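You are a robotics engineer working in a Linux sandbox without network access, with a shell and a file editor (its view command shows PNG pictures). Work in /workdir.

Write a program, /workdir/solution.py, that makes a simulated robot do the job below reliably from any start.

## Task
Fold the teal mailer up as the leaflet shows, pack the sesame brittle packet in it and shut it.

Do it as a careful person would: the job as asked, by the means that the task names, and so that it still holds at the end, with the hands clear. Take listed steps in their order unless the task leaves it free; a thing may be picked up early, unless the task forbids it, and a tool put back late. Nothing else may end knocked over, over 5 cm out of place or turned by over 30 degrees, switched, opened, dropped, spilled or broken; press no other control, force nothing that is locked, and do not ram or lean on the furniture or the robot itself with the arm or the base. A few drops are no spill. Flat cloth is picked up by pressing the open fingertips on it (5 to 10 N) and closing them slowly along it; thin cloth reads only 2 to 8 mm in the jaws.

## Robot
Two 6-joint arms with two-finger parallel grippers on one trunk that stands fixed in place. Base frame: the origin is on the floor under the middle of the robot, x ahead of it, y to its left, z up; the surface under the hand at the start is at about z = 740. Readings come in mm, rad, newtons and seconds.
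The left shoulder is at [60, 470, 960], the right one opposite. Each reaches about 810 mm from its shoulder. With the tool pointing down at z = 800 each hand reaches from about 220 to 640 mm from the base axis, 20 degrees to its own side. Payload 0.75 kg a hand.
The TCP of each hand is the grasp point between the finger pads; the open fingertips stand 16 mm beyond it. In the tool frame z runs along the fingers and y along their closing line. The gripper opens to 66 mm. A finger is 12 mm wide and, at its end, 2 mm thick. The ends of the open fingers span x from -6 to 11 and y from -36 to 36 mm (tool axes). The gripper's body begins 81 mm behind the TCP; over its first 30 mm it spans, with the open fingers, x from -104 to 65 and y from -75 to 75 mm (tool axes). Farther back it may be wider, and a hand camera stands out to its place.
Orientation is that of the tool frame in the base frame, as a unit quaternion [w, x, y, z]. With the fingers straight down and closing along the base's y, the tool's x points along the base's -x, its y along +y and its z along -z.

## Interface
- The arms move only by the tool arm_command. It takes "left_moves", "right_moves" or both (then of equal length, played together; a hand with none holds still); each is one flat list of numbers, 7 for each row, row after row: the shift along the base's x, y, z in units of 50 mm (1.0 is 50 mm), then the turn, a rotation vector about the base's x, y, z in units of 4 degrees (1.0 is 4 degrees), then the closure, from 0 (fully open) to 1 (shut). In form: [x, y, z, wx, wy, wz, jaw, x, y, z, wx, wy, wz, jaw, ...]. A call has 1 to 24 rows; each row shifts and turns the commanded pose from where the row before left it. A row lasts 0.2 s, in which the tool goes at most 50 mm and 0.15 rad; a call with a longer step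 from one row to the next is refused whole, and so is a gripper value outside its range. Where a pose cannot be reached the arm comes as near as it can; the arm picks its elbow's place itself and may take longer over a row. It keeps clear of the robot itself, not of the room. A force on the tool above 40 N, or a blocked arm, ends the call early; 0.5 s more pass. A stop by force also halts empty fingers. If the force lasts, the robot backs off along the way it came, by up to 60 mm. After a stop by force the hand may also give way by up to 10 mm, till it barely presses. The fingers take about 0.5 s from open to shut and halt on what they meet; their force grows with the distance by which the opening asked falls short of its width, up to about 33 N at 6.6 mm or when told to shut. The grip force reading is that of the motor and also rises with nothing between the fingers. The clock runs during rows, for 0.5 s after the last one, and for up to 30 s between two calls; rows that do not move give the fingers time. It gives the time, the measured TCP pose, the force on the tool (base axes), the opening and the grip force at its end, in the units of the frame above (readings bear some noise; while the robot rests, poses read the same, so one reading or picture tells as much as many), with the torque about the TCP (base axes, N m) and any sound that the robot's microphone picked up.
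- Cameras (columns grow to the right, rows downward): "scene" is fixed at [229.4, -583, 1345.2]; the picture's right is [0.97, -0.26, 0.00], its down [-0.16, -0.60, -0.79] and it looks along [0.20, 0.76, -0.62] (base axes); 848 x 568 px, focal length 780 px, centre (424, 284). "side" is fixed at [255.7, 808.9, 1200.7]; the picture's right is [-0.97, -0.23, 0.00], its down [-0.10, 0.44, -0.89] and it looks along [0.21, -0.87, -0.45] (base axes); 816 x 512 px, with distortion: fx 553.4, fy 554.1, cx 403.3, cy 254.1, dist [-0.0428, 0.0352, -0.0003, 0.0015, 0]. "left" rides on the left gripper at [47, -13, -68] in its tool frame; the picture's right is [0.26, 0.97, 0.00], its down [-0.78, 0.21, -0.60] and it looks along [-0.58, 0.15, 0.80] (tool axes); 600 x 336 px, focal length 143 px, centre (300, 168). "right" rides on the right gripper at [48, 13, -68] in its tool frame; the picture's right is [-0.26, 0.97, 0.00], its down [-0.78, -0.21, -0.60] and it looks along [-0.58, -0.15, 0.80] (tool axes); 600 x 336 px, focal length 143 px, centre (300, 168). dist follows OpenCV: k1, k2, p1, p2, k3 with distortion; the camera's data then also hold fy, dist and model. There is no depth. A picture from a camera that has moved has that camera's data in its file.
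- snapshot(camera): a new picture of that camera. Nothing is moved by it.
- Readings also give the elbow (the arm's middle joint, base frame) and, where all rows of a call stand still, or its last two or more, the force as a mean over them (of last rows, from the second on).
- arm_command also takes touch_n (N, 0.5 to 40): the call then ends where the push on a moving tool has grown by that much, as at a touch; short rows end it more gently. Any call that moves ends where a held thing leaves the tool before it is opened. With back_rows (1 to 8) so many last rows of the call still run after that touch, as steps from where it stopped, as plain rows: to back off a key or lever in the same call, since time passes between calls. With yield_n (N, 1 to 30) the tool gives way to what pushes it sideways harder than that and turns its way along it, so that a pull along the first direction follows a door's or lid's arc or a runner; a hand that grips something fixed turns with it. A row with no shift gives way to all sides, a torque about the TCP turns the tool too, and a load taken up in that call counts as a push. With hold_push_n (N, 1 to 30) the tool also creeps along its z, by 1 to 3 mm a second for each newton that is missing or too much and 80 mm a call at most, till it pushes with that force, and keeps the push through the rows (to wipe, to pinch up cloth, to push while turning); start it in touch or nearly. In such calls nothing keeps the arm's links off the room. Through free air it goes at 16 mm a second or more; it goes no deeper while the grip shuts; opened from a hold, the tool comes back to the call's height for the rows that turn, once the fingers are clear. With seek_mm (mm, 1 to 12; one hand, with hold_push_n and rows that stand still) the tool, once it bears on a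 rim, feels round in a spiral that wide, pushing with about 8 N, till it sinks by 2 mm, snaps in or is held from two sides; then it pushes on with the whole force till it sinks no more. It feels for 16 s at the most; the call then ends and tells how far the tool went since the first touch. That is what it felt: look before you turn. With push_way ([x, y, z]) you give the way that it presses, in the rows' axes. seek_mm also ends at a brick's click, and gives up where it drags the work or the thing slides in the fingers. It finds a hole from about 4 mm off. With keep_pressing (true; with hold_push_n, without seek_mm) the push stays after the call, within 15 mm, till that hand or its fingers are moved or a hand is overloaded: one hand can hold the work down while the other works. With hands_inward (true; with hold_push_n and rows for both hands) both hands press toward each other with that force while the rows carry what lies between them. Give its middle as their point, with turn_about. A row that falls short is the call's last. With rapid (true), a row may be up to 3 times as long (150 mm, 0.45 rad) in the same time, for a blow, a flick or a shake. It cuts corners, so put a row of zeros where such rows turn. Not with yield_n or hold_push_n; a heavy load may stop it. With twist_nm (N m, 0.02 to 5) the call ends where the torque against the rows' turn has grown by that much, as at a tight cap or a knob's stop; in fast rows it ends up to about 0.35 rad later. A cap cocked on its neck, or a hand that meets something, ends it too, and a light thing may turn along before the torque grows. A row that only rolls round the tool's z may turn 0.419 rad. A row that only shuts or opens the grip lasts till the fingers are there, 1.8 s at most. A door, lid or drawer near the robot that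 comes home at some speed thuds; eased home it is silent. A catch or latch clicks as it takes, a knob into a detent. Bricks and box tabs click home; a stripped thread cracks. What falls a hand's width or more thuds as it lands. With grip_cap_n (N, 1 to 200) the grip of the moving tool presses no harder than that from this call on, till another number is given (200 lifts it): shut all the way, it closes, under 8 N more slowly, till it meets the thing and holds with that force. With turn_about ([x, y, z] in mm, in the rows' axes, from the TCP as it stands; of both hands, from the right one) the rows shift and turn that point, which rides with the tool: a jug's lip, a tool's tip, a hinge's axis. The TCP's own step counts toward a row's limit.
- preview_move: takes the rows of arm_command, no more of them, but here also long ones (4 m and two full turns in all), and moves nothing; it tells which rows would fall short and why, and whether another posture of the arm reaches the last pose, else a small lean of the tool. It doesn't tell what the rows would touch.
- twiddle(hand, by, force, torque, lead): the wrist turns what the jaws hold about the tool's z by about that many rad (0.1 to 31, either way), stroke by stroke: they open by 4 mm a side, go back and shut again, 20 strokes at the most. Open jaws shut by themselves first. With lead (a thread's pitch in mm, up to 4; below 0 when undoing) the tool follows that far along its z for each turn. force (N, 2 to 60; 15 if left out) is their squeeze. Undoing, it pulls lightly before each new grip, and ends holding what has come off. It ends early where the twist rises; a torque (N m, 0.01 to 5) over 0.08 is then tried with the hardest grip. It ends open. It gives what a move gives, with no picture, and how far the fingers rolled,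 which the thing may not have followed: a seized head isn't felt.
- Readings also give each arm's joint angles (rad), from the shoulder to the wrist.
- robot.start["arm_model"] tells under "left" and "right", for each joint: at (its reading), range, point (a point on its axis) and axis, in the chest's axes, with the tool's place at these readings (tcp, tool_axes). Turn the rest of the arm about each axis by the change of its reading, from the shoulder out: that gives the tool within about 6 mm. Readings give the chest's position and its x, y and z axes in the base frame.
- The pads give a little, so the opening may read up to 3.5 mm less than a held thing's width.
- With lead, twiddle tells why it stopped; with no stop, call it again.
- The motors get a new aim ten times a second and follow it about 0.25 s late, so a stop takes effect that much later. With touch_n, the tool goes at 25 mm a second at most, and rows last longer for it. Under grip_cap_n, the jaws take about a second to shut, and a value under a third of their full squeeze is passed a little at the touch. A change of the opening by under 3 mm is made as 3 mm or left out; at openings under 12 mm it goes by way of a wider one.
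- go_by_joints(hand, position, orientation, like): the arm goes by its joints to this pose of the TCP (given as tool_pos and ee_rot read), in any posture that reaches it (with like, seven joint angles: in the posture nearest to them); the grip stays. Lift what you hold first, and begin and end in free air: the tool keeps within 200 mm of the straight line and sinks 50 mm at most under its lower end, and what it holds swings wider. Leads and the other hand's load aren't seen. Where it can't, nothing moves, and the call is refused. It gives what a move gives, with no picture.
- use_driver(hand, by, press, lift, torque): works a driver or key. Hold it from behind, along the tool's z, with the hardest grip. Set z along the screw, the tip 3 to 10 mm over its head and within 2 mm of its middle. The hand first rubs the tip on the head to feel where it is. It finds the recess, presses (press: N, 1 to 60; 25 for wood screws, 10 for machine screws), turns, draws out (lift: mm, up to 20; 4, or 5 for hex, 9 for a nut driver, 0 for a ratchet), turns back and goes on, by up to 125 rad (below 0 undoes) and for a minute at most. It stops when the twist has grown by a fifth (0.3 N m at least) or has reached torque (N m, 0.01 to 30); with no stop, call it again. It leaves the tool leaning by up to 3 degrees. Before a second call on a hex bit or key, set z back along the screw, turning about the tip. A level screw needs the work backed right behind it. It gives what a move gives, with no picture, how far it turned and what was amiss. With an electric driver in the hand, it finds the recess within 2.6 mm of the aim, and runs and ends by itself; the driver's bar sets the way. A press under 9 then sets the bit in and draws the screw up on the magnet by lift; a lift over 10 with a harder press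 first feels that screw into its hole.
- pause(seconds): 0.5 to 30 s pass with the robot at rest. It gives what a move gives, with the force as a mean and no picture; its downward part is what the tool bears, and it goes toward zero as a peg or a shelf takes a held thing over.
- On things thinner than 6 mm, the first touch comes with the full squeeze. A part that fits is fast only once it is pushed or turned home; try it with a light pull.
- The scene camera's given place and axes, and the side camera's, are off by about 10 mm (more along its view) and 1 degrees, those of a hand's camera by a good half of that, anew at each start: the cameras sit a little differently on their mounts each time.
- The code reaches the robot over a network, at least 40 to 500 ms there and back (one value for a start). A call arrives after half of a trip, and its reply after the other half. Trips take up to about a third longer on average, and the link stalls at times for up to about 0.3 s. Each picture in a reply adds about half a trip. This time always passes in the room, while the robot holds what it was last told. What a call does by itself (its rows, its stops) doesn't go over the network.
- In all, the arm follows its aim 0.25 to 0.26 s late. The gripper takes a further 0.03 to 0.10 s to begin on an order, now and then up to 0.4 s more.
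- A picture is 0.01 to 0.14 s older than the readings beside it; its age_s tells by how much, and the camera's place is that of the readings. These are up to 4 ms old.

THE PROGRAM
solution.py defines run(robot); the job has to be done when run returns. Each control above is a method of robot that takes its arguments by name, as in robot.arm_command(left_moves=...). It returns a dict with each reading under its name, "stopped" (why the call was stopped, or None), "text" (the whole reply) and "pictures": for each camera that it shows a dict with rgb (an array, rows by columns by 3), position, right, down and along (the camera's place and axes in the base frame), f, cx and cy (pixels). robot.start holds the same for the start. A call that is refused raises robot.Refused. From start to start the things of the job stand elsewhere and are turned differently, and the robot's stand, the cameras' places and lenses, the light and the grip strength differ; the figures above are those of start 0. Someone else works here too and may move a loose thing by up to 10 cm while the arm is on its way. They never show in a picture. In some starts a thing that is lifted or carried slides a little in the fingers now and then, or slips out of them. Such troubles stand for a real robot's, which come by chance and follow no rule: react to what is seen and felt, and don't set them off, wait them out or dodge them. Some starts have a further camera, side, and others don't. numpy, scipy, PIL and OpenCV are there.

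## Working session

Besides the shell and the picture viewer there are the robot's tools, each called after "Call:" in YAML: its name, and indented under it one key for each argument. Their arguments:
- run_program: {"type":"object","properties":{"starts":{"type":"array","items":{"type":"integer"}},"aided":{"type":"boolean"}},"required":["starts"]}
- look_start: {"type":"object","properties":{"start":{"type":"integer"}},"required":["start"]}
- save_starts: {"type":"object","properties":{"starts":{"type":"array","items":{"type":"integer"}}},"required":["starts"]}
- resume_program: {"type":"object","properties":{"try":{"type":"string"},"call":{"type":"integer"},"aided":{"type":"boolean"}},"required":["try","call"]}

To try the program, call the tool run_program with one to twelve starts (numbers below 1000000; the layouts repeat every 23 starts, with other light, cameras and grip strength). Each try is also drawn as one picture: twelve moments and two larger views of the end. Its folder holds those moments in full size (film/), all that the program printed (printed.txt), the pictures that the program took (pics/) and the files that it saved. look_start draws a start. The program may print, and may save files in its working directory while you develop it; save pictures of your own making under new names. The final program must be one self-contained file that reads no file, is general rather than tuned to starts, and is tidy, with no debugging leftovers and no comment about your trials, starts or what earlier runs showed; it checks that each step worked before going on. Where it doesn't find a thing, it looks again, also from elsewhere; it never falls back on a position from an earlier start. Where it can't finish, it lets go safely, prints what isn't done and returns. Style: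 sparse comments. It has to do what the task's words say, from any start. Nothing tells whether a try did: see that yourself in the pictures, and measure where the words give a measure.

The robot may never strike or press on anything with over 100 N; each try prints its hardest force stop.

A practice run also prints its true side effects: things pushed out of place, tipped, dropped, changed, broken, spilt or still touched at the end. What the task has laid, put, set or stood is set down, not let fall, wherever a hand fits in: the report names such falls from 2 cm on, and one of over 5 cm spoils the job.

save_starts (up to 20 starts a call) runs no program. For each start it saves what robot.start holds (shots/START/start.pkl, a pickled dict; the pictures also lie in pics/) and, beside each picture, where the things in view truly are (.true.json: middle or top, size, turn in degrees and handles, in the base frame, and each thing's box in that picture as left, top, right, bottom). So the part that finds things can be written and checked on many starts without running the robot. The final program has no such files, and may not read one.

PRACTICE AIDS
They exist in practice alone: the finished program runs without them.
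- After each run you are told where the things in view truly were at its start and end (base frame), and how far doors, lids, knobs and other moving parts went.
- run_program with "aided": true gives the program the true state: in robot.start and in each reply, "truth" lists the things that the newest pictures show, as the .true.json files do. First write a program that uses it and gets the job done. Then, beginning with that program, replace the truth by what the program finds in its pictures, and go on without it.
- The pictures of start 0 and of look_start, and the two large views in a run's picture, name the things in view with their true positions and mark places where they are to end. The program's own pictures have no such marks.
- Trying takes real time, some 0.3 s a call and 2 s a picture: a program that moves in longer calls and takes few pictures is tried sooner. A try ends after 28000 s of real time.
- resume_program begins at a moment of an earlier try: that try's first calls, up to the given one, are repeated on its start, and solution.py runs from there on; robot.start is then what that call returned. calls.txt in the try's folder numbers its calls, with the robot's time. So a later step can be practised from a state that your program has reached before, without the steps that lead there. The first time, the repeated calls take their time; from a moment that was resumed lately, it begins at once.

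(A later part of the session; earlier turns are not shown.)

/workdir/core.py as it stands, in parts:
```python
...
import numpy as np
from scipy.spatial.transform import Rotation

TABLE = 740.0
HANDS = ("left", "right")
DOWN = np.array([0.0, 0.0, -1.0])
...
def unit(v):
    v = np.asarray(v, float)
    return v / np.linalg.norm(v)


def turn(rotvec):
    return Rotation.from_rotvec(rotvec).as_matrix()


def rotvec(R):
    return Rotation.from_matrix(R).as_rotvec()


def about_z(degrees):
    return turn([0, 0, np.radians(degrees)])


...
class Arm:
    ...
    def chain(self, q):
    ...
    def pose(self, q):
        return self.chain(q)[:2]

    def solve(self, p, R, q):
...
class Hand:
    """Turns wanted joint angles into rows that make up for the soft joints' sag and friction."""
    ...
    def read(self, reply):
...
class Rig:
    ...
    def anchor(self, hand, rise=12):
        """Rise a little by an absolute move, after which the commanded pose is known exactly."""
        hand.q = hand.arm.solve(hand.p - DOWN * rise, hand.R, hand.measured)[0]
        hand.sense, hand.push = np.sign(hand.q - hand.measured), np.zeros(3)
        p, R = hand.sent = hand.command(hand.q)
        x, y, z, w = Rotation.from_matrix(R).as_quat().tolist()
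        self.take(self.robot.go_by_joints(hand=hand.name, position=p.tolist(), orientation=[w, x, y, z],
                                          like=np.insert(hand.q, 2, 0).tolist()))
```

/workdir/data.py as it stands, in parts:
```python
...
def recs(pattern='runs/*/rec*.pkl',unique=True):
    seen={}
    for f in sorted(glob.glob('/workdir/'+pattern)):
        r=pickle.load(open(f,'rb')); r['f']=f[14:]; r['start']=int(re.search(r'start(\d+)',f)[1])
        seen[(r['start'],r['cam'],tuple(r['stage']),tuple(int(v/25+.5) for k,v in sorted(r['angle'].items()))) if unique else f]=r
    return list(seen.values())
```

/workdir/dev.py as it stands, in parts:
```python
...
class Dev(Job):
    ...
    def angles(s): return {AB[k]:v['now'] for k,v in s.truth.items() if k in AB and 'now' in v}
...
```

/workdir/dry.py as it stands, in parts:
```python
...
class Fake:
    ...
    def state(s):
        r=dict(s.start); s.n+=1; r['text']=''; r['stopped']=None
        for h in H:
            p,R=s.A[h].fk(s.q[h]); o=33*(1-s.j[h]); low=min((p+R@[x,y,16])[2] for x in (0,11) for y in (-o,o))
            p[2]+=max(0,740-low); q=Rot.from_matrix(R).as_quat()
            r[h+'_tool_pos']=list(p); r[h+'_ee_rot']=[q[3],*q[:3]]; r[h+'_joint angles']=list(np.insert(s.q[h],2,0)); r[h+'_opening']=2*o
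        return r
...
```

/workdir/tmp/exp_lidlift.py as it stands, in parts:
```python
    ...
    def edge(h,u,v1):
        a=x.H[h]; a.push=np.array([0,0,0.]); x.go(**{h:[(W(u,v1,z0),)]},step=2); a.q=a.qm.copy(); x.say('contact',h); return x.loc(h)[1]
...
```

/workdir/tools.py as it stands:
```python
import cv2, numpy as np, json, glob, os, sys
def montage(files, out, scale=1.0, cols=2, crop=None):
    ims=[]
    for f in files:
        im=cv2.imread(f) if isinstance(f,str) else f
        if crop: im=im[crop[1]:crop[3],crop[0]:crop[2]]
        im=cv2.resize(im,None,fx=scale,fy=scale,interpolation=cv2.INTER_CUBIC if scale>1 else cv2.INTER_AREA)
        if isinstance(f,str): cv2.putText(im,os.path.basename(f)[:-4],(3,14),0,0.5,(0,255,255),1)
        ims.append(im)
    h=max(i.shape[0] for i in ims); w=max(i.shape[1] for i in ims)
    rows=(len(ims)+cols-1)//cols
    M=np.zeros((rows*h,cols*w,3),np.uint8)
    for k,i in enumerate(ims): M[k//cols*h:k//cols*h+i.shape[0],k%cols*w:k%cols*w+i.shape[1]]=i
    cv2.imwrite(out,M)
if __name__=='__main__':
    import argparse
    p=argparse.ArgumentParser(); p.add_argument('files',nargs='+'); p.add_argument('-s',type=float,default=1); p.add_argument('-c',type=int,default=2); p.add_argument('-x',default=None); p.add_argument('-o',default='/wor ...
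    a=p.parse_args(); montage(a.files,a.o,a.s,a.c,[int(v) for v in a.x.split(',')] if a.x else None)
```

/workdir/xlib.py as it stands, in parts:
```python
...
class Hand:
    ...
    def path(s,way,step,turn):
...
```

```bash
cd /workdir && cat > sight.py <<'EOF'
import cv2

from core import *

HALF = 1.35


def flat_pattern():
    """Panels as name: (parent, a point on the crease, the way out from it, outline), u along the box, v to the lid."""
    def mirrored(half):
        return half + [(-u, v) for u, v in half[::-1]]

    def arc(u, v, radius, end):
        return [(u + radius * c, v + radius * s) for c, s in map(cos_sin, np.linspace(0, end, 5))]
    slots = [(85.9, -54), (85.9, 54)]
    panels = {"base": (None, (0, 0), (0, 1), mirrored(slots)),
              "front": ("base", (0, -54), (0, -1), mirrored([(83.5, -54), (83.5, -107.8)] + arc(0, -107.8, 10.5, 80))),
              "back": ("base", (0, 54), (0, 1), mirrored([(83.5, 54), (83.5, 107)])),
              "lid": ("back", (0, 107), (0, 1), mirrored([(75.3, 107), (75.3, 211.6)])),
              "tuck": ("lid", (0, 211.6), (0, 1), mirrored([(70.4, 211.6)] + arc(48.4, 238.3, 22, 90)))}
    ear = [(82.4, 57.5), (131, 57.5), (133.3, 60), (133.3, 89.5), (108, 104), (82.4, 106)]
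    inner = [(145.6, 51.3), (198.5, 48.5), (198.5, 37.5), (202, 36), (202, 20.5), (198.5, 19)]
    for s, side in ((-1, "-"), (1, "+")):
        for name, parent, outline in (
                ("fear", "front", [(u, -v) for u, v in ear]), ("bear", "back", ear),
                ("outer", "base", [(85.9, 55.5), (138.8, 55.5), (138.8, -55.5), (85.9, -55.5)]),
                ("top", "outer" + side, [(138.8, 51.5), (145.6, 51.5), (145.6, -51.5), (138.8, -51.5)]),
                ("inner", "top" + side, inner + [(u, -v) for u, v in inner[::-1]]),
                ("wing", "lid", [(74.5, 206.5), (119.3, 191), (119.3, 155), (105, 131), (90, 115), (77, 109), (74.5, 109)])):
            panels[name + side] = (parent, (s * outline[0][0], 0), (s, 0), [(s * u, v) for u, v in outline])
    return panels


class Blank:
    """The mailer as flat panels of board on hinges."""

    GRAIN, CORNER = 0.25, np.array([-210, -115])

    def __init__(self):
        panels = flat_pattern()
        self.names = list(panels)
        self.parent = [self.names.index(p[0]) if p[0] else -1 for p in panels.values()]
        self.pivot = np.array([(*p[1], 0) for p in panels.values()], float)
        self.axis = np.array([(p[2][1], -p[2][0], 0) for p in panels.values()], float)
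        count = len(panels)
        self.carries, self.joined = np.eye(count, dtype=bool), np.zeros((count, count + 1), bool)
        self.map, rims = np.full((1530, 1680), count, np.uint8), []
        for k, (_, _, _, outline) in enumerate(panels.values()):
            if k:
                self.carries[:, k] |= self.carries[:, self.parent[k]]
                self.joined[k, self.parent[k]] = self.joined[self.parent[k], k] = True
            rims += self.cut(np.array(outline, float), k, k)
        for u, v in SLOTS:
            rims += self.cut(np.array([(u - SLOT[0], v - SLOT[1]), (u + SLOT[0], v - SLOT[1]), (u + SLOT[0], v + SLOT[1]), (u - SLOT[0], v + SLOT[1])]), 0, count)
        rims = np.array(rims)
        self.rim, self.outward, self.rim_panel = rims[:, :3], rims[:, 3:6], rims[:, 6].astype(int)
        v, u = np.nonzero(self.map[20::44, 20::44] < count)
        self.dots = np.c_[(np.c_[u, v] * 44 + 20) * self.GRAIN + self.CORNER, 0 * u]
        self.dot_panel = self.map[20::44, 20::44][v, u]

    def cut(self, outline, panel, fill):
        """Paint an outline into the map; gives points along it with their outward directions."""
        cv2.fillPoly(self.map, [np.round((outline - self.CORNER) / self.GRAIN).astype("i4")], fill)
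        sense = np.sign(cv2.contourArea(outline.astype("f4"), oriented=True)) * (1 if fill == panel else -1)
        points = []
        for a, b in zip(outline, np.roll(outline, -1, 0)):
            n, (du, dv) = max(1, int(np.linalg.norm(b - a) / 4)), sense * unit(b - a)
            points += [(*(a + (b - a) * (k + 0.5) / n), 0, dv, -du, 0, panel) for k in range(n)]
        return points

    def frames(self, shape):
        """Axes and origin of each panel for a pose (x, y, yaw) followed by the hinge angles."""
        spins = turn(self.axis * np.radians(shape[2:2 + len(self.names), None]))
        R, t = [about_z(shape[2])], [np.array([*shape[:2], TABLE + HALF])]
        for parent, pivot, spin in list(zip(self.parent, self.pivot, spins))[1:]:
            t.append(t[parent] + R[parent] @ (pivot - spin @ pivot))
            R.append(R[parent] @ spin)
        return np.array(R), np.array(t)

    def cast(self, frames, eye, rays):
        """Which panel each ray meets first (-1 for none), and whether on a teal face rather than a cut edge."""
        depth, panel, teal = np.full(len(rays), np.inf), np.full(len(rays), -1), np.zeros(len(rays), bool)
        for k, (R, t) in enumerate(zip(*frames)):
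            origin, way = (eye - t) @ R, rays @ R + 1e-9
            reach = (np.sign(origin[2]) * np.array([[HALF], [0], [-HALF]]) - origin[2]) / way[:, 2]
            u, v = [np.clip((origin[i] - self.CORNER[i] + reach * way[:, i]) / self.GRAIN + 0.5, 0, n - 1).astype(int)
                    for i, n in enumerate(self.map.shape[::-1])]
            found = self.map[v, u]
            hit = (found == k).any(0) & (reach[1] > 0) & (reach[1] < depth)
            depth[hit], panel[hit] = reach[1, hit], k
            teal[hit] = ((found[0] == k) | self.joined[k, found[0]])[hit]
        return panel, teal

    def contour(self, frames, view):
        """Visible edges of the teal: points, their panels, pixels and the picture's directions out of the teal."""
        R, t = (f[self.rim_panel] for f in frames)
        middle, outward = np.einsum("nij,nj->ni", R, self.rim) + t, np.einsum("nij,nj->ni", R, self.outward)
        near = R[:, :, 2] * HALF * np.sign(((view.eye - t) * R[:, :, 2]).sum(1, keepdims=True))
        index = np.r_[np.arange(len(t)), np.nonzero(((view.eye - middle) * outward).sum(1) > 0)[0]]
        points = np.r_[middle + near, (middle - near)[index[len(t):]]]
        seen = view.shows(points)
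        points, index = points[seen], index[seen]
        pixels = view.pixels(points)
        along = view.pixels(points + np.cross(R[index, :, 2], outward[index])) - pixels
        spacing = np.linalg.norm(along, axis=1) + 1e-9
        normals = along[:, ::-1] * [1, -1] / spacing[:, None]
        aside = normals @ view.axes[:, :2].T * (0.7 * view.depth(points) / view.focal[0])[:, None]
        panel, teal = self.cast(frames, view.eye, np.r_[points - aside, points + aside] - view.eye)
        panel, teal = panel.reshape(2, -1), teal.reshape(2, -1)
        keep = (panel == self.rim_panel[index]).any(0) & (teal[0] != teal[1])
        normals *= np.where(teal[0], 1, -1)[:, None]
        return points[keep], self.rim_panel[index][keep], pixels[keep], normals[keep], 4 * spacing[keep]


SLOTS, SLOT = [(u, v) for u in (-77.5, 77.5) for v in (-28, 28)], (2, 9.5)


def sample(image, pixels):
    return cv2.remap(image, *np.moveaxis(pixels.astype("f4"), -1, 0), cv2.INTER_LINEAR, borderMode=cv2.BORDER_REPLICATE)


class View:
    """A picture with its camera's place, and what in it is teal or is the dark robot."""

    def __init__(self, name, picture):
        self.name, self.rgb = name, picture["rgb"]
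        self.eye = np.array(picture["position"], float)
        self.axes = Rotation.from_matrix(np.array([picture[k] for k in ("right", "down", "along")]).T).as_matrix()
        self.given = (self.eye, self.axes)
        self.focal = np.array([picture["f"], picture.get("fy", picture["f"])], float)
        self.centre, self.lens = np.array([picture["cx"], picture["cy"]]) - 0.5, picture.get("dist")
        red, green, blue = cv2.split(cv2.GaussianBlur(self.rgb.astype("f4"), (0, 0), 0.7))
        self.light, self.chroma = np.maximum(red, np.maximum(green, blue)), (green + blue) / 2 - red
        self.purity = self.chroma / (self.light + 12) * (np.abs(green - blue) < 0.6 * np.abs(self.chroma) + 8)
        self.teal = np.clip((self.purity - 0.2) / 0.15, 0, 1)
        dark = (self.light < 0.45 * np.percentile(self.light, 92)) & (np.abs(self.chroma) < 13)
        self.dark = cv2.dilate(cv2.morphologyEx(dark.astype("f4"), cv2.MORPH_OPEN, np.ones((6, 6))), np.ones((5, 5)))

    def depth(self, points):
        return (points - self.eye) @ self.axes[:, 2]

    def pixels(self, points):
        local = (points - self.eye) @ self.axes
        flat = local[..., :2] / np.maximum(local[..., 2:], 1)
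        if self.lens is not None:
            r2 = np.minimum((flat * flat).sum(-1, keepdims=True), 2)
            flat = flat * (1 + r2 * (self.lens[0] + r2 * (self.lens[1] + r2 * self.lens[4])))
        return flat * self.focal + self.centre

    def shows(self, points):
        pixels = self.pixels(points)
        return (self.depth(points) > 15) & ((pixels > 2) & (pixels < np.array(self.light.shape[::-1]) - 3)).all(-1)

    def edges(self, pixels, normals, reach):
        """Offsets along the normals, and for each of them whether the teal ends there, facing the same way."""
        steps = np.arange(-reach - 3, reach + 3.1, 0.5)
        line = pixels[:, None] + steps[:, None] * normals[:, None]
        before, after = (sample(self.chroma, line + s * normals[:, None, ::-1] * [1, -1]) for s in (-1.2, 1.2))
        chroma, purity = (before + after + sample(self.chroma, line)) / 3, sample(self.purity, line)
        drop = chroma[:, 4:-8] - chroma[:, 8:-4]
        inside, outside = purity[:, 2:-10], np.minimum(purity[:, 8:-4], purity[:, 10:-2])
        found = (inside > 0.28) & (outside < 0.62 * inside) & (drop > 0.2 * chroma[:, 2:-10] + 2)
        found &= (np.abs(before - after)[:, 6:-6] < 0.6 * drop) & (sample(self.dark, line[:, 8:-4]) < 0.5)
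        left, middle, right = drop[:, :-2], drop[:, 1:-1], drop[:, 2:]
        found = found[:, 1:-1] & (middle >= left) & (middle > right)
        return steps[7:-7] + 0.25 * (left - right) / np.minimum(left + right - 2 * middle, -1e-6) * found, found


def find_mount(hand, view):
    """Where the hand's camera sits in the tool frame, from the outline of the fingertips in its picture."""
    eye, axes = (view.eye - hand.p) @ hand.R, hand.R.T @ view.axes
    half, points, tangents = hand.opening / 2, [], []
    for s in (-1, 1):
        for a, b, n in (((-9.7, half + 2.4, -8), (-2, half + 0.2, 14), 10), ((0.7, half, 16), (5.9, half, 16), 6),
                        ((8.6, half + 4.6, 13), (12.5, half + 10.9, -4), 10)):
            points += list(np.linspace(a, b, n) * [1, s, 1])
            tangents += [s * unit(np.subtract(b, a)) * [1, s, 1]] * n
    points = np.array(points)

    def pixels(points, change):
        view.eye, view.axes = eye + change[:3], turn(change[3:]) @ axes
        return view.pixels(points)
    along = pixels(points + tangents, np.zeros(6)) - pixels(points, np.zeros(6))
    normals = along[:, ::-1] * [1, -1] / np.linalg.norm(along, axis=1, keepdims=True)
    shifts = np.mgrid[-18:18.1:1.5, -12:12.1:1.5, -18:18.1:1.5].reshape(3, -1).T
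    tried, level = pixels(points - shifts[:, None], np.zeros(6)), np.log(view.light + 10)
    contrast = np.clip(sample(level, tried + 2 * normals) - sample(level, tried - 2 * normals), -0.2, 0.4).mean(1)
    change, steps = np.r_[shifts[contrast.argmax()], 0, 0, 0], np.arange(-4, 4.1, 0.25)
    for _ in range(3):
        guess = pixels(points, change)
        profile = sample(view.light, guess[:, None] + steps[:, None] * normals[:, None])
        rise = profile[:, 4:] - profile[:, :-4]
        peak = np.maximum(rise - 0.6 * rise.max(1, keepdims=True), 0) + 1e-9
        seen, trust = guess + (peak @ steps[2:-2] / peak.sum(1))[:, None] * normals, (rise.max(1) > 5) / 0.4
        change = least_squares(lambda c: np.r_[((pixels(points, c) - seen) * normals).sum(1) * trust,
                                               c / [5, 5, 5, 0.009, 0.009, 0.009]], change, loss="soft_l1").x
    return eye + change[:3], turn(change[3:]) @ axes


class Belief:
    """The mailer's pose and hinge angles and the errors of arms and fixed cameras, with their covariance."""

    SLOT = {"left": 19, "right": 25, "scene": 31, "side": 37}
    JOINTS = np.array([0.008, 0.01, 0.015, 0.03, 0.04, 0.05])

    def __init__(self, hands):
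        self.blank, self.hands = Blank(), {hand.name: hand for hand in hands}
        self.x, camera = np.zeros(43), [12, 12, 12, 0.016, 0.016, 0.016]
        self.cov = np.diag(np.r_[100, 100, 30, np.full(16, 0.3), self.JOINTS, self.JOINTS, camera, camera] ** 2)

    def aim(self, view, x):
        """Put a view's camera where a state has it; gives its turning and sliding with each of its six errors."""
        error = x[self.SLOT[view.name]:][:6]
        if view.name in self.hands:
            hand = self.hands[view.name]
            p, R, axes, points = hand.arm.chain(view.joints + error)
            view.eye, view.axes = p + R @ hand.mount[0], R @ hand.mount[1]
            return axes, np.cross(points, axes)
        view.eye, view.axes = view.given[0] + error[:3], turn(error[3:]) @ view.given[1]
        return np.r_[np.zeros((3, 3)), np.eye(3)], np.r_[np.eye(3), np.cross(view.eye, np.eye(3))]

    def measure(self, view, x):
        """The mailer's edges in a view, and how many pixels each moves with each number of the state."""
        blank, (spins, slides) = self.blank, self.aim(view, x)
        R, t = frames = blank.frames(x)
        points, panels, pixels, normals, spacing = blank.contour(frames, view)
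        slope = np.stack([((view.pixels(points + d * 0.1) - pixels) * normals).sum(1) / 0.1 for d in np.eye(3)], 1)
        moment, J = np.cross(points, slope), np.zeros((len(points), len(x)))
        axes, pivots = np.einsum("nij,nj->ni", R, blank.axis), np.einsum("nij,nj->ni", R, blank.pivot) + t
        axes[0] = -DOWN
        J[:, :2] = slope[:, :2]
        J[:, 2:19] = np.radians(moment @ axes.T + slope @ np.cross(pivots, axes).T) * blank.carries[:, panels].T
        J[:, self.SLOT[view.name]:][:, :6] = -moment @ spins.T - slope @ slides.T
        noise = np.hypot(0.5, 0.5 * np.linalg.norm(slope, axis=1))
        return pixels, normals, J, noise, np.minimum(spacing / 6, 1), panels

    def refine(self, views, x, cov, narrowing=(1, 0.7, 0.5, 0.35, 0.22, 0.14, 0.08, 0.04, 0)):
        """Draw the model's edges onto the pictures', from a first guess, under this belief as the prior."""
        prior = np.linalg.inv(self.cov)
        for share in narrowing:
            A, b, good, total = prior.copy(), prior @ (self.x - x), 0, 1e-9
            for view in views:
                pixels, normals, J, noise, weight, _ = self.measure(view, x)
                if len(J):
                    spread = np.hypot(noise, np.minimum(share * np.sqrt(((J @ cov) * J).sum(1)), 16))
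                    offsets, found = view.edges(pixels, normals, int(min(2.5 * spread.max(), 36)) + 1)
                    odds = found * np.exp(-0.5 * (offsets / spread[:, None]) ** 2)
                    miss, trust = (odds * offsets).sum(1) / (odds.sum(1) + 1e-9), odds.sum(1) / (odds.sum(1) + 0.05)
                    w = weight * trust / (6 * noise ** 2 + spread ** 2)
                    A, b = A + J.T @ (J * w[:, None]), b + J.T @ (w * miss)
                    good += weight @ (odds.max(1) > 0.2)
                    total += weight @ (sample(view.dark, (pixels + 2 * normals)[None])[0] < 0.5)
            x = x + np.linalg.solve(A, b)
        for view in views:
            self.aim(view, x)
        return x, np.linalg.inv(A), good, total
EOF
sed -i 's/^from scipy.spatial.transform import Rotation/from scipy.optimize import least_squares\nfrom scipy.spatial.transform import Rotation/' core.py
cat > show.py <<'EOF'
import numpy as np,cv2
from sight import *
def overlay(B,v,x,k=1.,label=''):
    im=np.ascontiguousarray(cv2.resize(v.rgb,None,fx=k,fy=k,interpolation=cv2.INTER_AREA if k<1 else cv2.INTER_CUBIC)[...,::-1])
    px,n,J,noise,w,_=B.measure(v,x)
    if len(px):
        off,f=v.edges(px,n,6); ok=(f&(np.abs(off)<1.8*noise[:,None])).any(1); dk=sample(v.dark,(px+2*n)[None])[0]>.5
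        for p,g,d in zip(px,ok,dk): cv2.circle(im,tuple(int(a*8) for a in (p+.5)*k-.5),8,(0,255,255) if g else (255,128,0) if d else (0,0,255),-1,8,3)
    cv2.putText(im,label,(3,16),0,.55,(255,0,255),2); return im
EOF
cat > tmp/fit1.py <<'EOF'
import sys; sys.path.insert(0,'/workdir')
from sight import *; from show import *; from data import *; import tools,time
np.set_printoptions(precision=1,suppress=True,linewidth=200)
S=pickle.load(open('/workdir/shots/19/start.pkl','rb')); hands=[Hand(S,h) for h in HANDS]
for h in hands: h.mount=find_mount(h,View(h.name,S['pictures'][h.name])); print(h.mount[0])
ims=[];out=[];t0=time.time()
for i,r in enumerate(recs()):
    if r['cam'] not in HANDS: continue
    B=Belief(hands); v=View(r['cam'],r['pic']); H=B.hands[r['cam']]; v.joints=r['hands'][r['cam']]['q']
    B.x[:3]=r['pose']; B.x[3:19]=[r['angle'].get(n,0) for n in B.blank.names[1:]]
    sd=np.sqrt(np.diag(B.cov)); sd[:3]=.01; sd[3:19]=1; B.cov=np.diag(sd**2)
    x=B.x
    for k in range(2): x,cov,good,total=B.refine([v],x,B.cov*(1,.2)[k])
    s=B.SLOT[v.name]; dq=x[s:s+6]; p0,R0=H.arm.pose(v.joints); p1,R1=H.arm.pose(v.joints+dq); T=np.array([3.3,0,16]); L=np.cross(H.arm.chain(v.joints)[2],p0+R0@T-H.arm.chain(v.joints)[3])
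    print(i,v.name[0],(r['stage']+[''])[0][:8],f'{good:.0f}/{total:.0f}',(dq*1000).round().astype(int),'tip',p1+R1@T-p0-R0@T,'+-',np.sqrt(np.diag(L.T@cov[s:s+6,s:s+6]@L)),'rot',np.degrees(rotvec(R1@R0.T)))
    ims.append(overlay(B,v,x,.66,f'{i}')); out.append((i,x,cov,good,total))
print(time.time()-t0); pickle.dump(out,open('/workdir/tmp/fit1.pkl','wb'))
tools.montage(ims[:24],'/workdir/tmp/m.png',1,4); tools.montage(ims[24:],'/workdir/tmp/m2.png',1,4)
EOF
python3 tmp/fit1.py
```

```text
[ 45.3 -10.3 -59.6]
[ 51.   16.5 -68.7]
1 l  100/160 [ -4 -15  -9  13  36 -29] tip [-5.8  2.6  7.5] +- [1.4 1.2 1.9] rot [-0.2  1.  -1.3]
2 r  123/175 [ -1 -10  -8  -3  25 -12] tip [-2.2 -3.5  5.7] +- [1.5 1.3 2.4] rot [-0.4  0.2  0.6]
3 l drag 83/130 [ -9  -2 -11   3  21 -27] tip [2.4 1.5 3.3] +- [0.5 0.5 1.4] rot [-0.2  0.1 -1.2]
4 r drag 84/107 [ 5 -5  3 -9 10 16] tip [-2.5 -0.4  1.1] +- [1.1 0.9 1.2] rot [-0.3  0.2 -0.3]
6 r crease_f 111/156 [ -5  -1   3  16  11 -35] tip [-0.7 -1.3  0.2] +- [0.5 0.3 0.9] rot [ 0.3 -0.   1.1]
7 l crease_f 93/106 [-13  -5  -7  12  23 -26] tip [1.1 3.2 5.5] +- [0.6 0.5 2.4] rot [-0.8  0.2 -0.7]
8 l raise_fr 55/82 [ -7   0 -11  -5   0 -10] tip [ 5.8 -1.1  2.8] +- [0.4 0.6 0.7] rot [-0.3 -0.9 -0.3]
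9 r raise_fr 112/124 [  0  -4   2  -6   6 -14] tip [-1.4 -0.9  1.1] +- [0.6 0.4 1.4] rot [-0.  -0.4  1.2]
10 r raise_ba 80/134 [ -1  -3 -11 -19  17  11] tip [-0.2 -0.5  3.3] +- [0.4 0.4 0.9] rot [-0.3  0.   0.8]
11 l raise_ba 80/96 [-14  -8  -2   9  20 -18] tip [1.4 3.1 5.9] +- [0.5 0.5 2.3] rot [-1.  -0.1 -0.2]
12 r overfold 100/141 [ 2 -6  2 -6  8 -1] tip [-1.3 -1.3  1.8] +- [0.9 0.8 2.4] rot [-0.3 -0.   0.5]
13 r overfold 68/118 [ -3  -4  -6 -15  18  19] tip [-0.7 -1.2  3. ] +- [0.5 0.4 0.9] rot [-0.2  0.7  0.3]
15 l raise_fr 61/91 [ -8   1 -11  -4   5  -7] tip [ 5.2 -1.1  2.9] +- [0.4 0.6 0.6] rot [-0.5 -0.6 -0.2]
16 r raise_fr 73/88 [ 0 -4  2 -7 10 -5] tip [-1.8 -0.8  1.4] +- [0.8 0.6 1.4] rot [-0.1  0.   0.8]
18 r raise_ba 107/137 [ 0 -4 -2 -9  8 -1] tip [-1.1  0.2  2. ] +- [0.8 0.7 1.2] rot [-0.  -0.2  0.7]
19 l raise_ba 66/95 [-13  -6  -5  13  21 -26] tip [1.8 2.7 6.6] +- [0.7 0.7 2.2] rot [-1.2 -0.3 -0.7]
20 r overfold 95/105 [ 0 -9  2 -4 15 -3] tip [-1.8 -1.9  3.1] +- [1.5 0.8 2.5] rot [-0.3  0.2  0.5]
21 r overfold 89/101 [-4  0 -3 -5 16 -6] tip [-1.2 -0.9  1.2] +- [0.7 0.7 1. ] rot [0.2 0.1 0.8]
23 r carry 62/69 [  2   0  -1 -13   5 -14] tip [ 0.1 -1.8 -0.4] +- [1.1 0.9 1.4] rot [-0.3 -0.5  1.3]
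24 l clamp 58/69 [ -1   2  -4 -13   4  -7] tip [ 0.7  0.5 -0.5] +- [0.7 0.9 1.1] rot [ 0.3 -0.5 -0.9]
25 r fold_ear 127/150 [ -1  -5  -3   5  13 -10] tip [-1.1  0.1  2.2] +- [0.5 0.7 1.3] rot [-0.1  0.3  0.4]
26 r fold_ear 87/106 [-2  2 -8 -8 11 -3] tip [0.4 0.8 1.4] +- [0.5 0.5 0.8] rot [ 0.2 -0.2  0.8]
28 r clamp 66/75 [  1   0  -3 -13  11  -7] tip [-1.  -1.3 -0.2] +- [0.7 0.6 1. ] rot [-0.5 -0.3  1.1]
29 l fold_ear 119/128 [-6 -2 -9 -3 21 -3] tip [1.  0.3 1.9] +- [0.4 0.7 1.3] rot [ 0.2  0.5 -0.2]
30 l fold_ear 99/119 [-12  -3 -10   9  16 -37] tip [4.8 1.1 5.5] +- [0.5 0.9 1.4] rot [-0.9 -1.1 -1.2]
32 r clamp 68/77 [  0  -1  -2 -13  11  -7] tip [-0.6 -1.5  0.2] +- [0.7 0.6 1. ] rot [-0.5 -0.3  1. ]
33 l fold_ear 113/123 [-5 -2 -7 -2 19 -2] tip [0.5 0.2 1.8] +- [0.4 0.7 1.4] rot [ 0.1  0.5 -0.2]
34 l fold_ear 104/120 [-12  -5  -7  -2   7 -20] tip [5.5 3.  4.7] +- [0.5 0.6 0.9] rot [-0.3 -1.3 -0.4]
36 l raise_si 109/161 [-13  -8   8  20   6 -31] tip [-0.4  3.3  1.5] +- [0.5 0.6 0.6] rot [-0.4  0.2 -0.1]
38 l raise_si 95/139 [-13  -5   0  14  12 -34] tip [1.4 2.  2.7] +- [0.5 0.4 0.6] rot [-0.6 -0.1 -0.7]
41 l clamp 51/58 [ -3  -1  -2 -10   3 -10] tip [1.2 1.1 0.5] +- [0.6 0.8 0.8] rot [ 0.2 -0.5 -0.8]
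42 r raise_si 140/195 [ -3  -7   0 -13  12  -8] tip [-0.2 -2.4  2.3] +- [0.4 0.4 0.6] rot [-0.3 -0.1  1. ]
43 l seat_ear 170/209 [ -8  -4  12  -2  -8 -23] tip [ 1.   4.5 -1. ] +- [0.5 0.3 0.5] rot [ 0.4 -0.2 -1. ]
45 l raise_si 87/125 [-11  -7   1   6  14 -22] tip [0.6 2.2 3. ] +- [0.5 0.4 0.7] rot [-0.4  0.1 -0.5]
48 l clamp 47/55 [-2 -3  2 -8  0 -3] tip [1.1 1.3 0.8] +- [0.9 0.8 1.2] rot [ 0.1 -0.4 -0.3]
49 r raise_si 139/173 [ -2   0 -20 -38  33  21] tip [ 1.5 -2.   2.9] +- [0.4 0.4 0.7] rot [-1.   0.3  1. ]
52 r carry 39/47 [ 0 -1  0  1  5  1] tip [-1.  -0.5  0.1] +- [1.  3.1 4.8] rot [-0.1  0.2  0. ]
53 l clamp 39/43 [ -3  -3   2 -11   4  -4] tip [0.8 2.4 0. ] +- [1.  2.3 4.7] rot [ 0.3 -0.3 -0.6]
54 r hold_lid 86/101 [-3 -3 -4 -2 12 -5] tip [ 0.3 -2.1  2.5] +- [1.3 1.  1.5] rot [-0.2 -0.   0.3]
55 l fold_win 88/110 [-13  -6  -3  10  19 -24] tip [1.4 3.8 4.3] +- [1.1 1.1 1.3] rot [-0.3 -0.  -0.7]
57 l hold_lid 55/59 [ -2  -6  -6   8  18 -24] tip [-2.   0.8  4.8] +- [1.5 1.2 2.4] rot [ 0.  -0.1 -1.3]
58 r fold_win 102/118 [-5 -5 -4 -7 17 -9] tip [-0.  -2.7  2.7] +- [1.1 1.  1.2] rot [-0.4 -0.1  0.8]
60 r clamp 38/58 [  1  -1   0  -2   9 -15] tip [-0.9 -1.5  0.2] +- [0.9 3.  3.7] rot [-0.4 -0.   1. ]
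63 r  61/91 [  1  -3  -2  -1  10 -13] tip [-0.8 -1.   2.4] +- [1.  0.9 1. ] rot [-0.3  0.   0.8]
64 r clamp 37/54 [ 0 -1  0 -1  7 -9] tip [-0.8 -1.2  0.1] +- [1.2 4.7 5.9] rot [-0.3  0.1  0.6]
65 l raise_li 21/21 [ -3  -8  -8  -2  10 -19] tip [ 2.5 -0.2  6.5] +- [1.4 2.2 1.1] rot [-0.8 -1.4 -0.9]
67 l shut 47/67 [  0  -2  -2   3   8 -15] tip [-1.1  0.4  1.7] +- [1.4 2.5 1.6] rot [ 0.   0.  -0.8]
69 r shut 96/118 [-1 -4 -5 -4  7 -5] tip [ 0.9 -1.2  3.9] +- [0.6 0.8 0.9] rot [-0.1 -0.3  0.2]
72 r  73/96 [  0 -12 -13  -6  28  -3] tip [ 0.1 -1.2  9. ] +- [1.6 1.1 1.2] rot [-0.3 -0.1  0.4]
5.057720184326172
```

View /workdir/tmp/m.png

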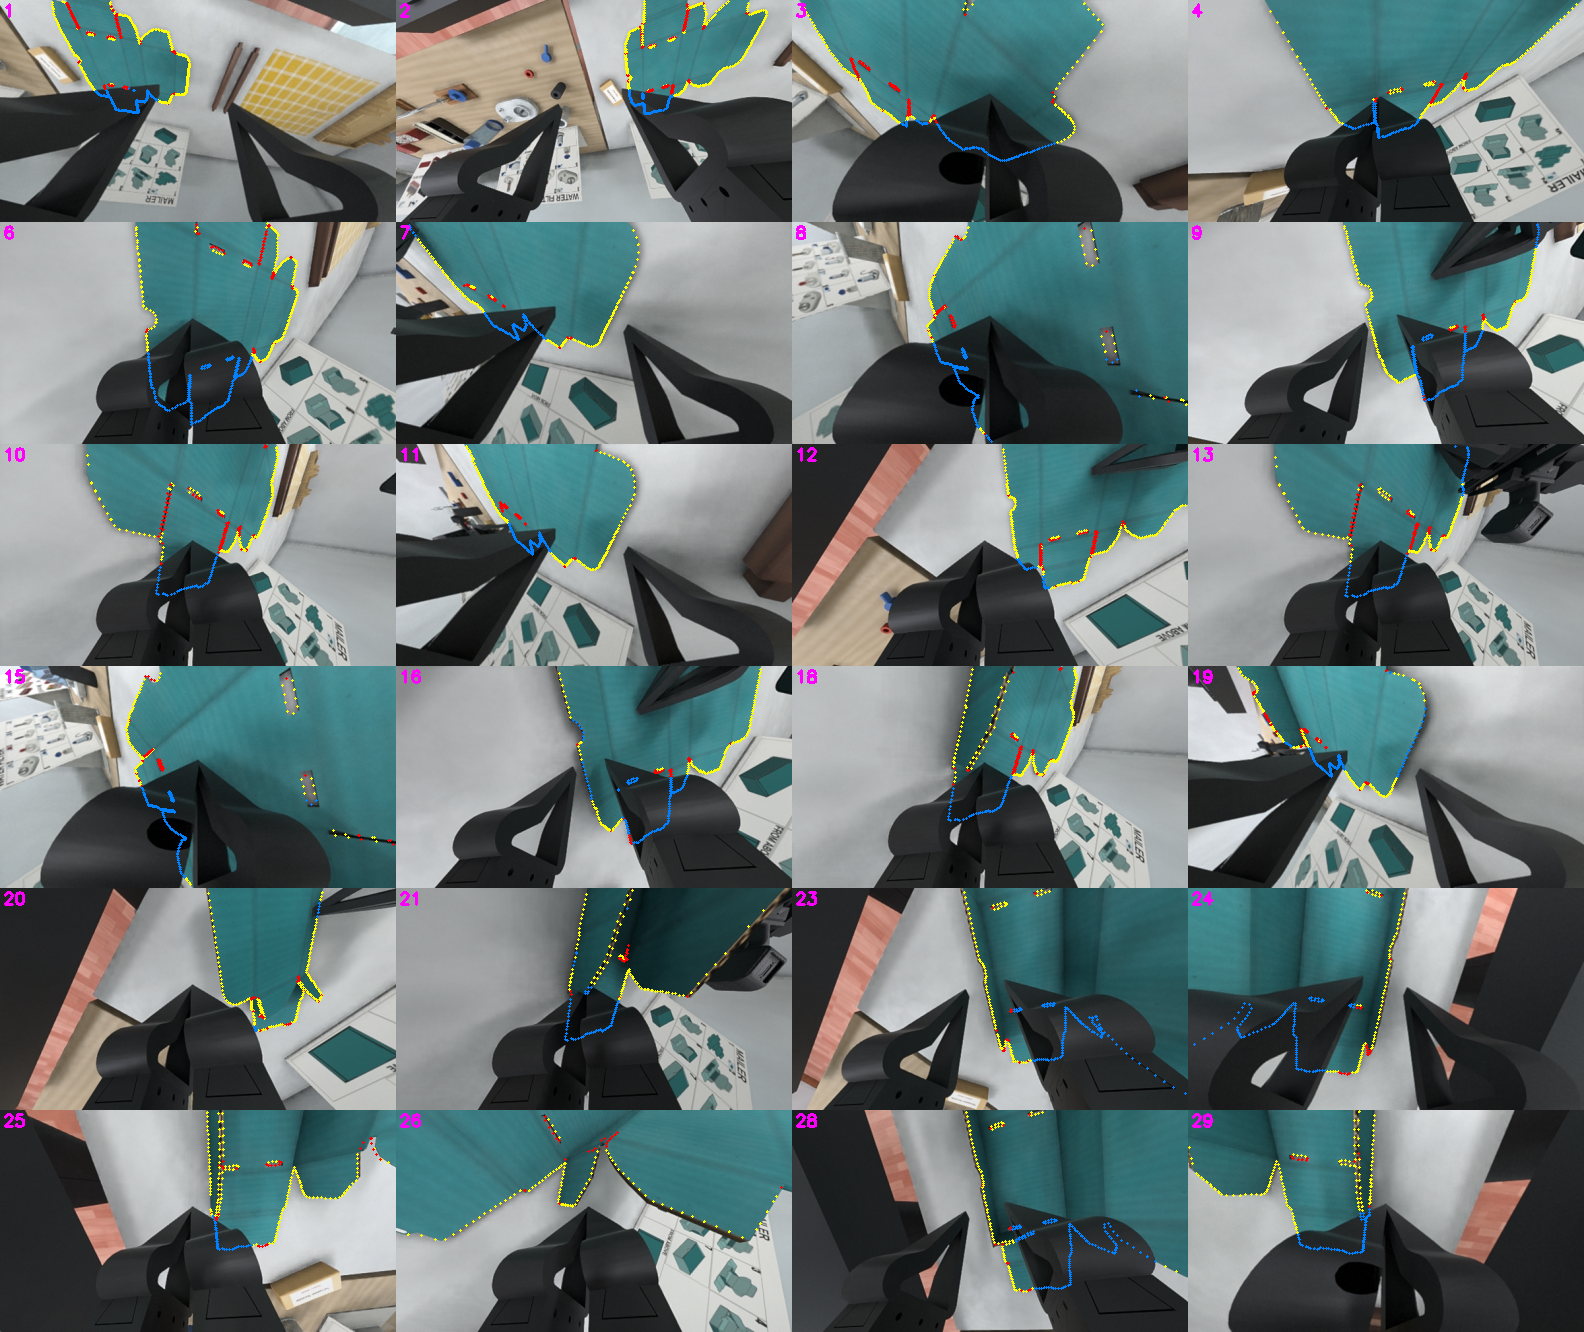

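```bash
cd /workdir && cat > tmp/mosaic.py <<'EOF'
import sys; sys.path.insert(0,'/workdir')
from sight import *; from data import *
S=pickle.load(open('/workdir/shots/19/start.pkl','rb')); hands=[Hand(S,h) for h in HANDS]
for h in hands: h.mount=find_mount(h,View(h.name,S['pictures'][h.name]))
B=Belief(hands); R=recs(); K=4.
U,V=np.meshgrid(np.arange(-6,208,1/K),np.arange(266,-114,-1/K)); acc=np.zeros(U.shape+(3,)); W=np.zeros(U.shape)
from scipy.ndimage import distance_transform_edt as edt
idx=edt(B.blank.map==17,return_distances=False,return_indices=True); near=B.blank.map[idx[0],idx[1]]
for i,x,cov,good,total in pickle.load(open('/workdir/tmp/fit1.pkl','rb')):
    r=R[i]; v=View(r['cam'],r['pic']); v.joints=r['hands'][r['cam']]['q']; B.aim(v,x); F=B.blank.frames(x)
    for s in (1,-1):
        k=near[((V+115)*4).astype(int),((s*U+210)*4).astype(int)]; P=np.einsum('abij,abj->abi',F[0][k],np.stack([s*U,V,0*U],-1))+F[1][k]; n=F[0][k][...,2]
        d=v.eye-P; c=(d*n).sum(-1); P=P+n*np.sign(c)[...,None]*HALF; dist=np.linalg.norm(d,axis=-1); px=v.pixels(P)
        hit=B.blank.cast(F,v.eye,(P-v.eye)[::4,::4].reshape(-1,3))[0].reshape(k[::4,::4].shape); ok=((hit==k[::4,::4])|(hit<0)).astype('f4'); ok=cv2.resize(cv2.blur(ok,(3,3)),U.shape[::-1])>.5
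        w=(np.abs(c)/dist)**6*(100/dist)**5*v.shows(P)*(sample(cv2.dilate(v.dark,np.ones((9,9))),px)<.5)*ok*(v.depth(P)/dist>.5)
        acc+=w[...,None]*sample(v.rgb.astype('f4'),px); W+=w
im=np.ascontiguousarray((acc/(W[...,None]+1e-12)).astype('u1')[...,::-1])
for p in B.blank.rim: cv2.circle(im,(int((p[0]+6)*K),int((266-p[1])*K)),1,(0,0,255),-1)
for u in range(0,210,20): cv2.putText(im,str(u),(int((u+6)*K)-8,im.shape[0]-6),0,.4,(0,255,255)); cv2.line(im,(int((u+6)*K),im.shape[0]-28),(int((u+6)*K),im.shape[0]-18),(0,255,255))
cv2.imwrite('/workdir/tmp/m.png',im)
EOF
python3 tmp/mosaic.py
```

```text
(no output)
```

View /workdir/tmp/m.png

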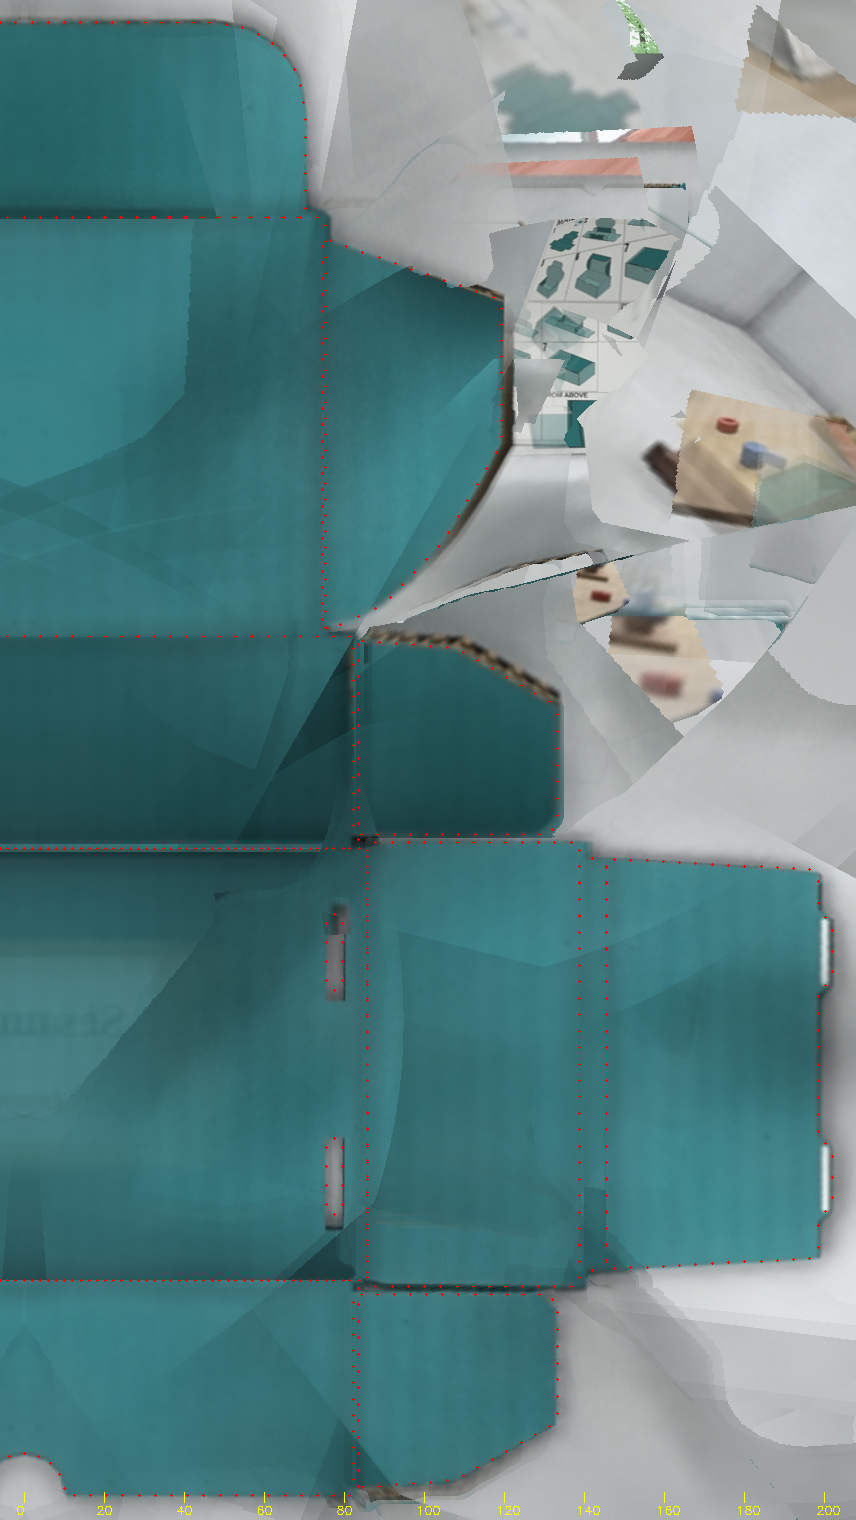

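```bash
cd /workdir && python3 - <<'EOF'
s=open('sight.py').read()
s=s.replace('''    slots = [(85.9, -54), (85.9, 54)]
    panels = {"base": (None, (0, 0), (0, 1), mirrored(slots)),''','''    panels = {"base": (None, (0, 0), (0, 1), mirrored([(85.9, -54), (85.9, 54)])),''')
s=s.replace("mirrored([(75.3, 107), (75.3, 211.6)])","mirrored([(76, 107), (76, 211.6)])")
s=s.replace("ear = [(82.4, 57.5), (131, 57.5), (133.3, 60), (133.3, 89.5), (108, 104), (82.4, 106)]","ear = [(82.4, 56.7), (130, 56.7), (133.3, 60), (133.3, 89.7), (108, 104), (82.4, 106)]")
s=s.replace("inner = [(145.6, 51.3), (198.5, 48.5), (198.5, 37.5), (202, 36), (202, 20.5), (198.5, 19)]","wing = [(74.5, 206.5), (119.3, 191), (119.3, 155), (112, 141), (103, 127.8), (91, 116), (79, 108.8), (74.5, 108.8)]")
s=s.replace('''inner + [(u, -v) for u, v in inner[::-1]]),
                ("wing", "lid", [(74.5, 206.5), (119.3, 191), (119.3, 155), (105, 131), (90, 115), (77, 109), (74.5, 109)])):''','''[(145.6, 51.3), (198.7, 48.5), (198.7, -48.5), (145.6, -51.3)]),
                ("wing", "lid", wing)):''')
s=s.replace('''        for u, v in SLOTS:
            rims += self.cut(np.array([(u - SLOT[0], v - SLOT[1]), (u + SLOT[0], v - SLOT[1]), (u + SLOT[0], v + SLOT[1]), (u - SLOT[0], v + SLOT[1])]), 0, count)''','''        for corner in ((1, 1), (1, -1), (-1, 1), (-1, -1)):
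            rims += self.cut(np.array([(75.4, 18.3), (80, 18.3), (80, 40.4), (75.4, 40.4)]) * corner, 0, count)''')
s=s.replace('''SLOTS, SLOT = [(u, v) for u in (-77.5, 77.5) for v in (-28, 28)], (2, 9.5)


''','')
s=s.replace('''        aside = normals @ view.axes[:, :2].T * (0.7 * view.depth(points) / view.focal[0])[:, None]
        panel, teal = self.cast(frames, view.eye, np.r_[points - aside, points + aside] - view.eye)
        panel, teal = panel.reshape(2, -1), teal.reshape(2, -1)
        keep = (panel == self.rim_panel[index]).any(0) & (teal[0] != teal[1])''','''        aside = normals @ view.axes[:, :2].T * (view.depth(points) / view.focal[0])[:, None]
        rays = np.concatenate([points + k * aside - view.eye for k in (-0.7, 0.7, -1.8, 1.8)])
        panel, teal = (a.reshape(4, -1) for a in self.cast(frames, view.eye, rays))
        keep = (panel[:2] == self.rim_panel[index]).any(0) & (teal[0] != teal[1]) & (teal[:2] == teal[2:]).all(0)''')
open('sight.py','w').write(s)
EOF
python3 tmp/fit1.py | tail -1
cat > tmp/fit2.py <<'EOF'
import sys; sys.path.insert(0,'/workdir')
from sight import *; from data import *
np.set_printoptions(precision=1,suppress=True,linewidth=200)
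S=pickle.load(open('/workdir/shots/19/start.pkl','rb')); R=recs(); O=pickle.load(open('/workdir/tmp/fit1.pkl','rb'))
for h in HANDS:
    A=Arm(S,h); s=Belief.SLOT[h]; D=[]
    for i,x,cov,g,t in O:
        if R[i]['cam']!=h: continue
        q=R[i]['hands'][h]['q']; p,Rr,ax,pt=A.chain(q); L=np.cross(ax,p+Rr@[3.3,0,16]-pt).T
        C=cov[s:s+6,s:s+6]; I=np.linalg.inv(C); b=I@x[s:s+6]; I=I-np.diag(Belief.JOINTS**-2.)
        grav=np.cross(ax,p-Rr[:,2]*110-pt)@DOWN/200
        D.append((i,x[s:s+6],C,L,ax.T,grav,g/t))
    for mode in (0,1):
        M=lambda d:np.c_[np.eye(6),np.diag(d[5])*mode]
        W=[np.linalg.inv(d[2]+np.diag([1,1,1,3,3,3])**2*1e-6) for d in D]
        c=np.linalg.solve(sum(M(d).T@w@M(d) for d,w in zip(D,W))+np.eye(12)*100,sum(M(d).T@w@d[1] for d,w in zip(D,W)))
        E=np.array([np.r_[d[3]@(d[1]-M(d)@c),np.degrees(d[4]@(d[1]-M(d)@c))] for d in D])
        print(h,c*1000,'rms',np.sqrt((E**2).mean(0)),'max',np.abs(E).max(0))
    print(np.round([d[6] for d in D],2)*100)
EOF
python3 tmp/fit2.py
```

```text
5.110017776489258
left [-13.   -1.8  -2.9  19.3  15.5 -37.7   0.    0.    0.    0.    0.    0. ] rms [1.5 1.5 2.  0.5 0.4 0.4] max [4.  3.6 6.  0.9 0.9 0.9]
left [-13.   -4.6   1.   20.   16.6 -37.3   0.    1.4  -4.   10.8  11.6   0.1] rms [1.5 1.5 2.  0.4 0.4 0.4] max [4.1 3.6 5.2 0.8 0.8 0.9]
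[ 87.  78.  93.  76.  95.  78.  80.  93.  94.  85.  94.  87.  77.  77.  88.  84.  80.  90.  92.  87.  95. 102.  75.]
right [-1.2 -3.4  0.2 -4.3  7.8 -9.9  0.   0.   0.   0.   0.   0. ] rms [1.1 0.8 2.  0.2 0.3 0.3] max [2.9 1.6 6.4 0.9 0.8 0.8]
right [-1.3 -8.6 10.2 -1.8  9.6 -9.3  0.   2.3 -8.9 27.   7.4  0.1] rms [1.1 0.8 1.8 0.2 0.3 0.3] max [2.8 1.8 5.8 0.9 0.8 0.7]
[ 89.  92.  90.  94.  70.  86.  68.  84.  82.  95.  92.  90.  88.  82.  91.  90.  80.  92.  69.  94.  92.  65.  72.  67. 100.  69.]
```

```bash
cd /workdir && python3 tools.py shots/2/pics/000_scene.png shots/6/pics/000_side.png shots/15/pics/000_scene.png shots/12/pics/000_side.png shots/9/pics/000_side.png shots/21/pics/000_side.png -s .65 -c 3
```

```text
(no output)
```

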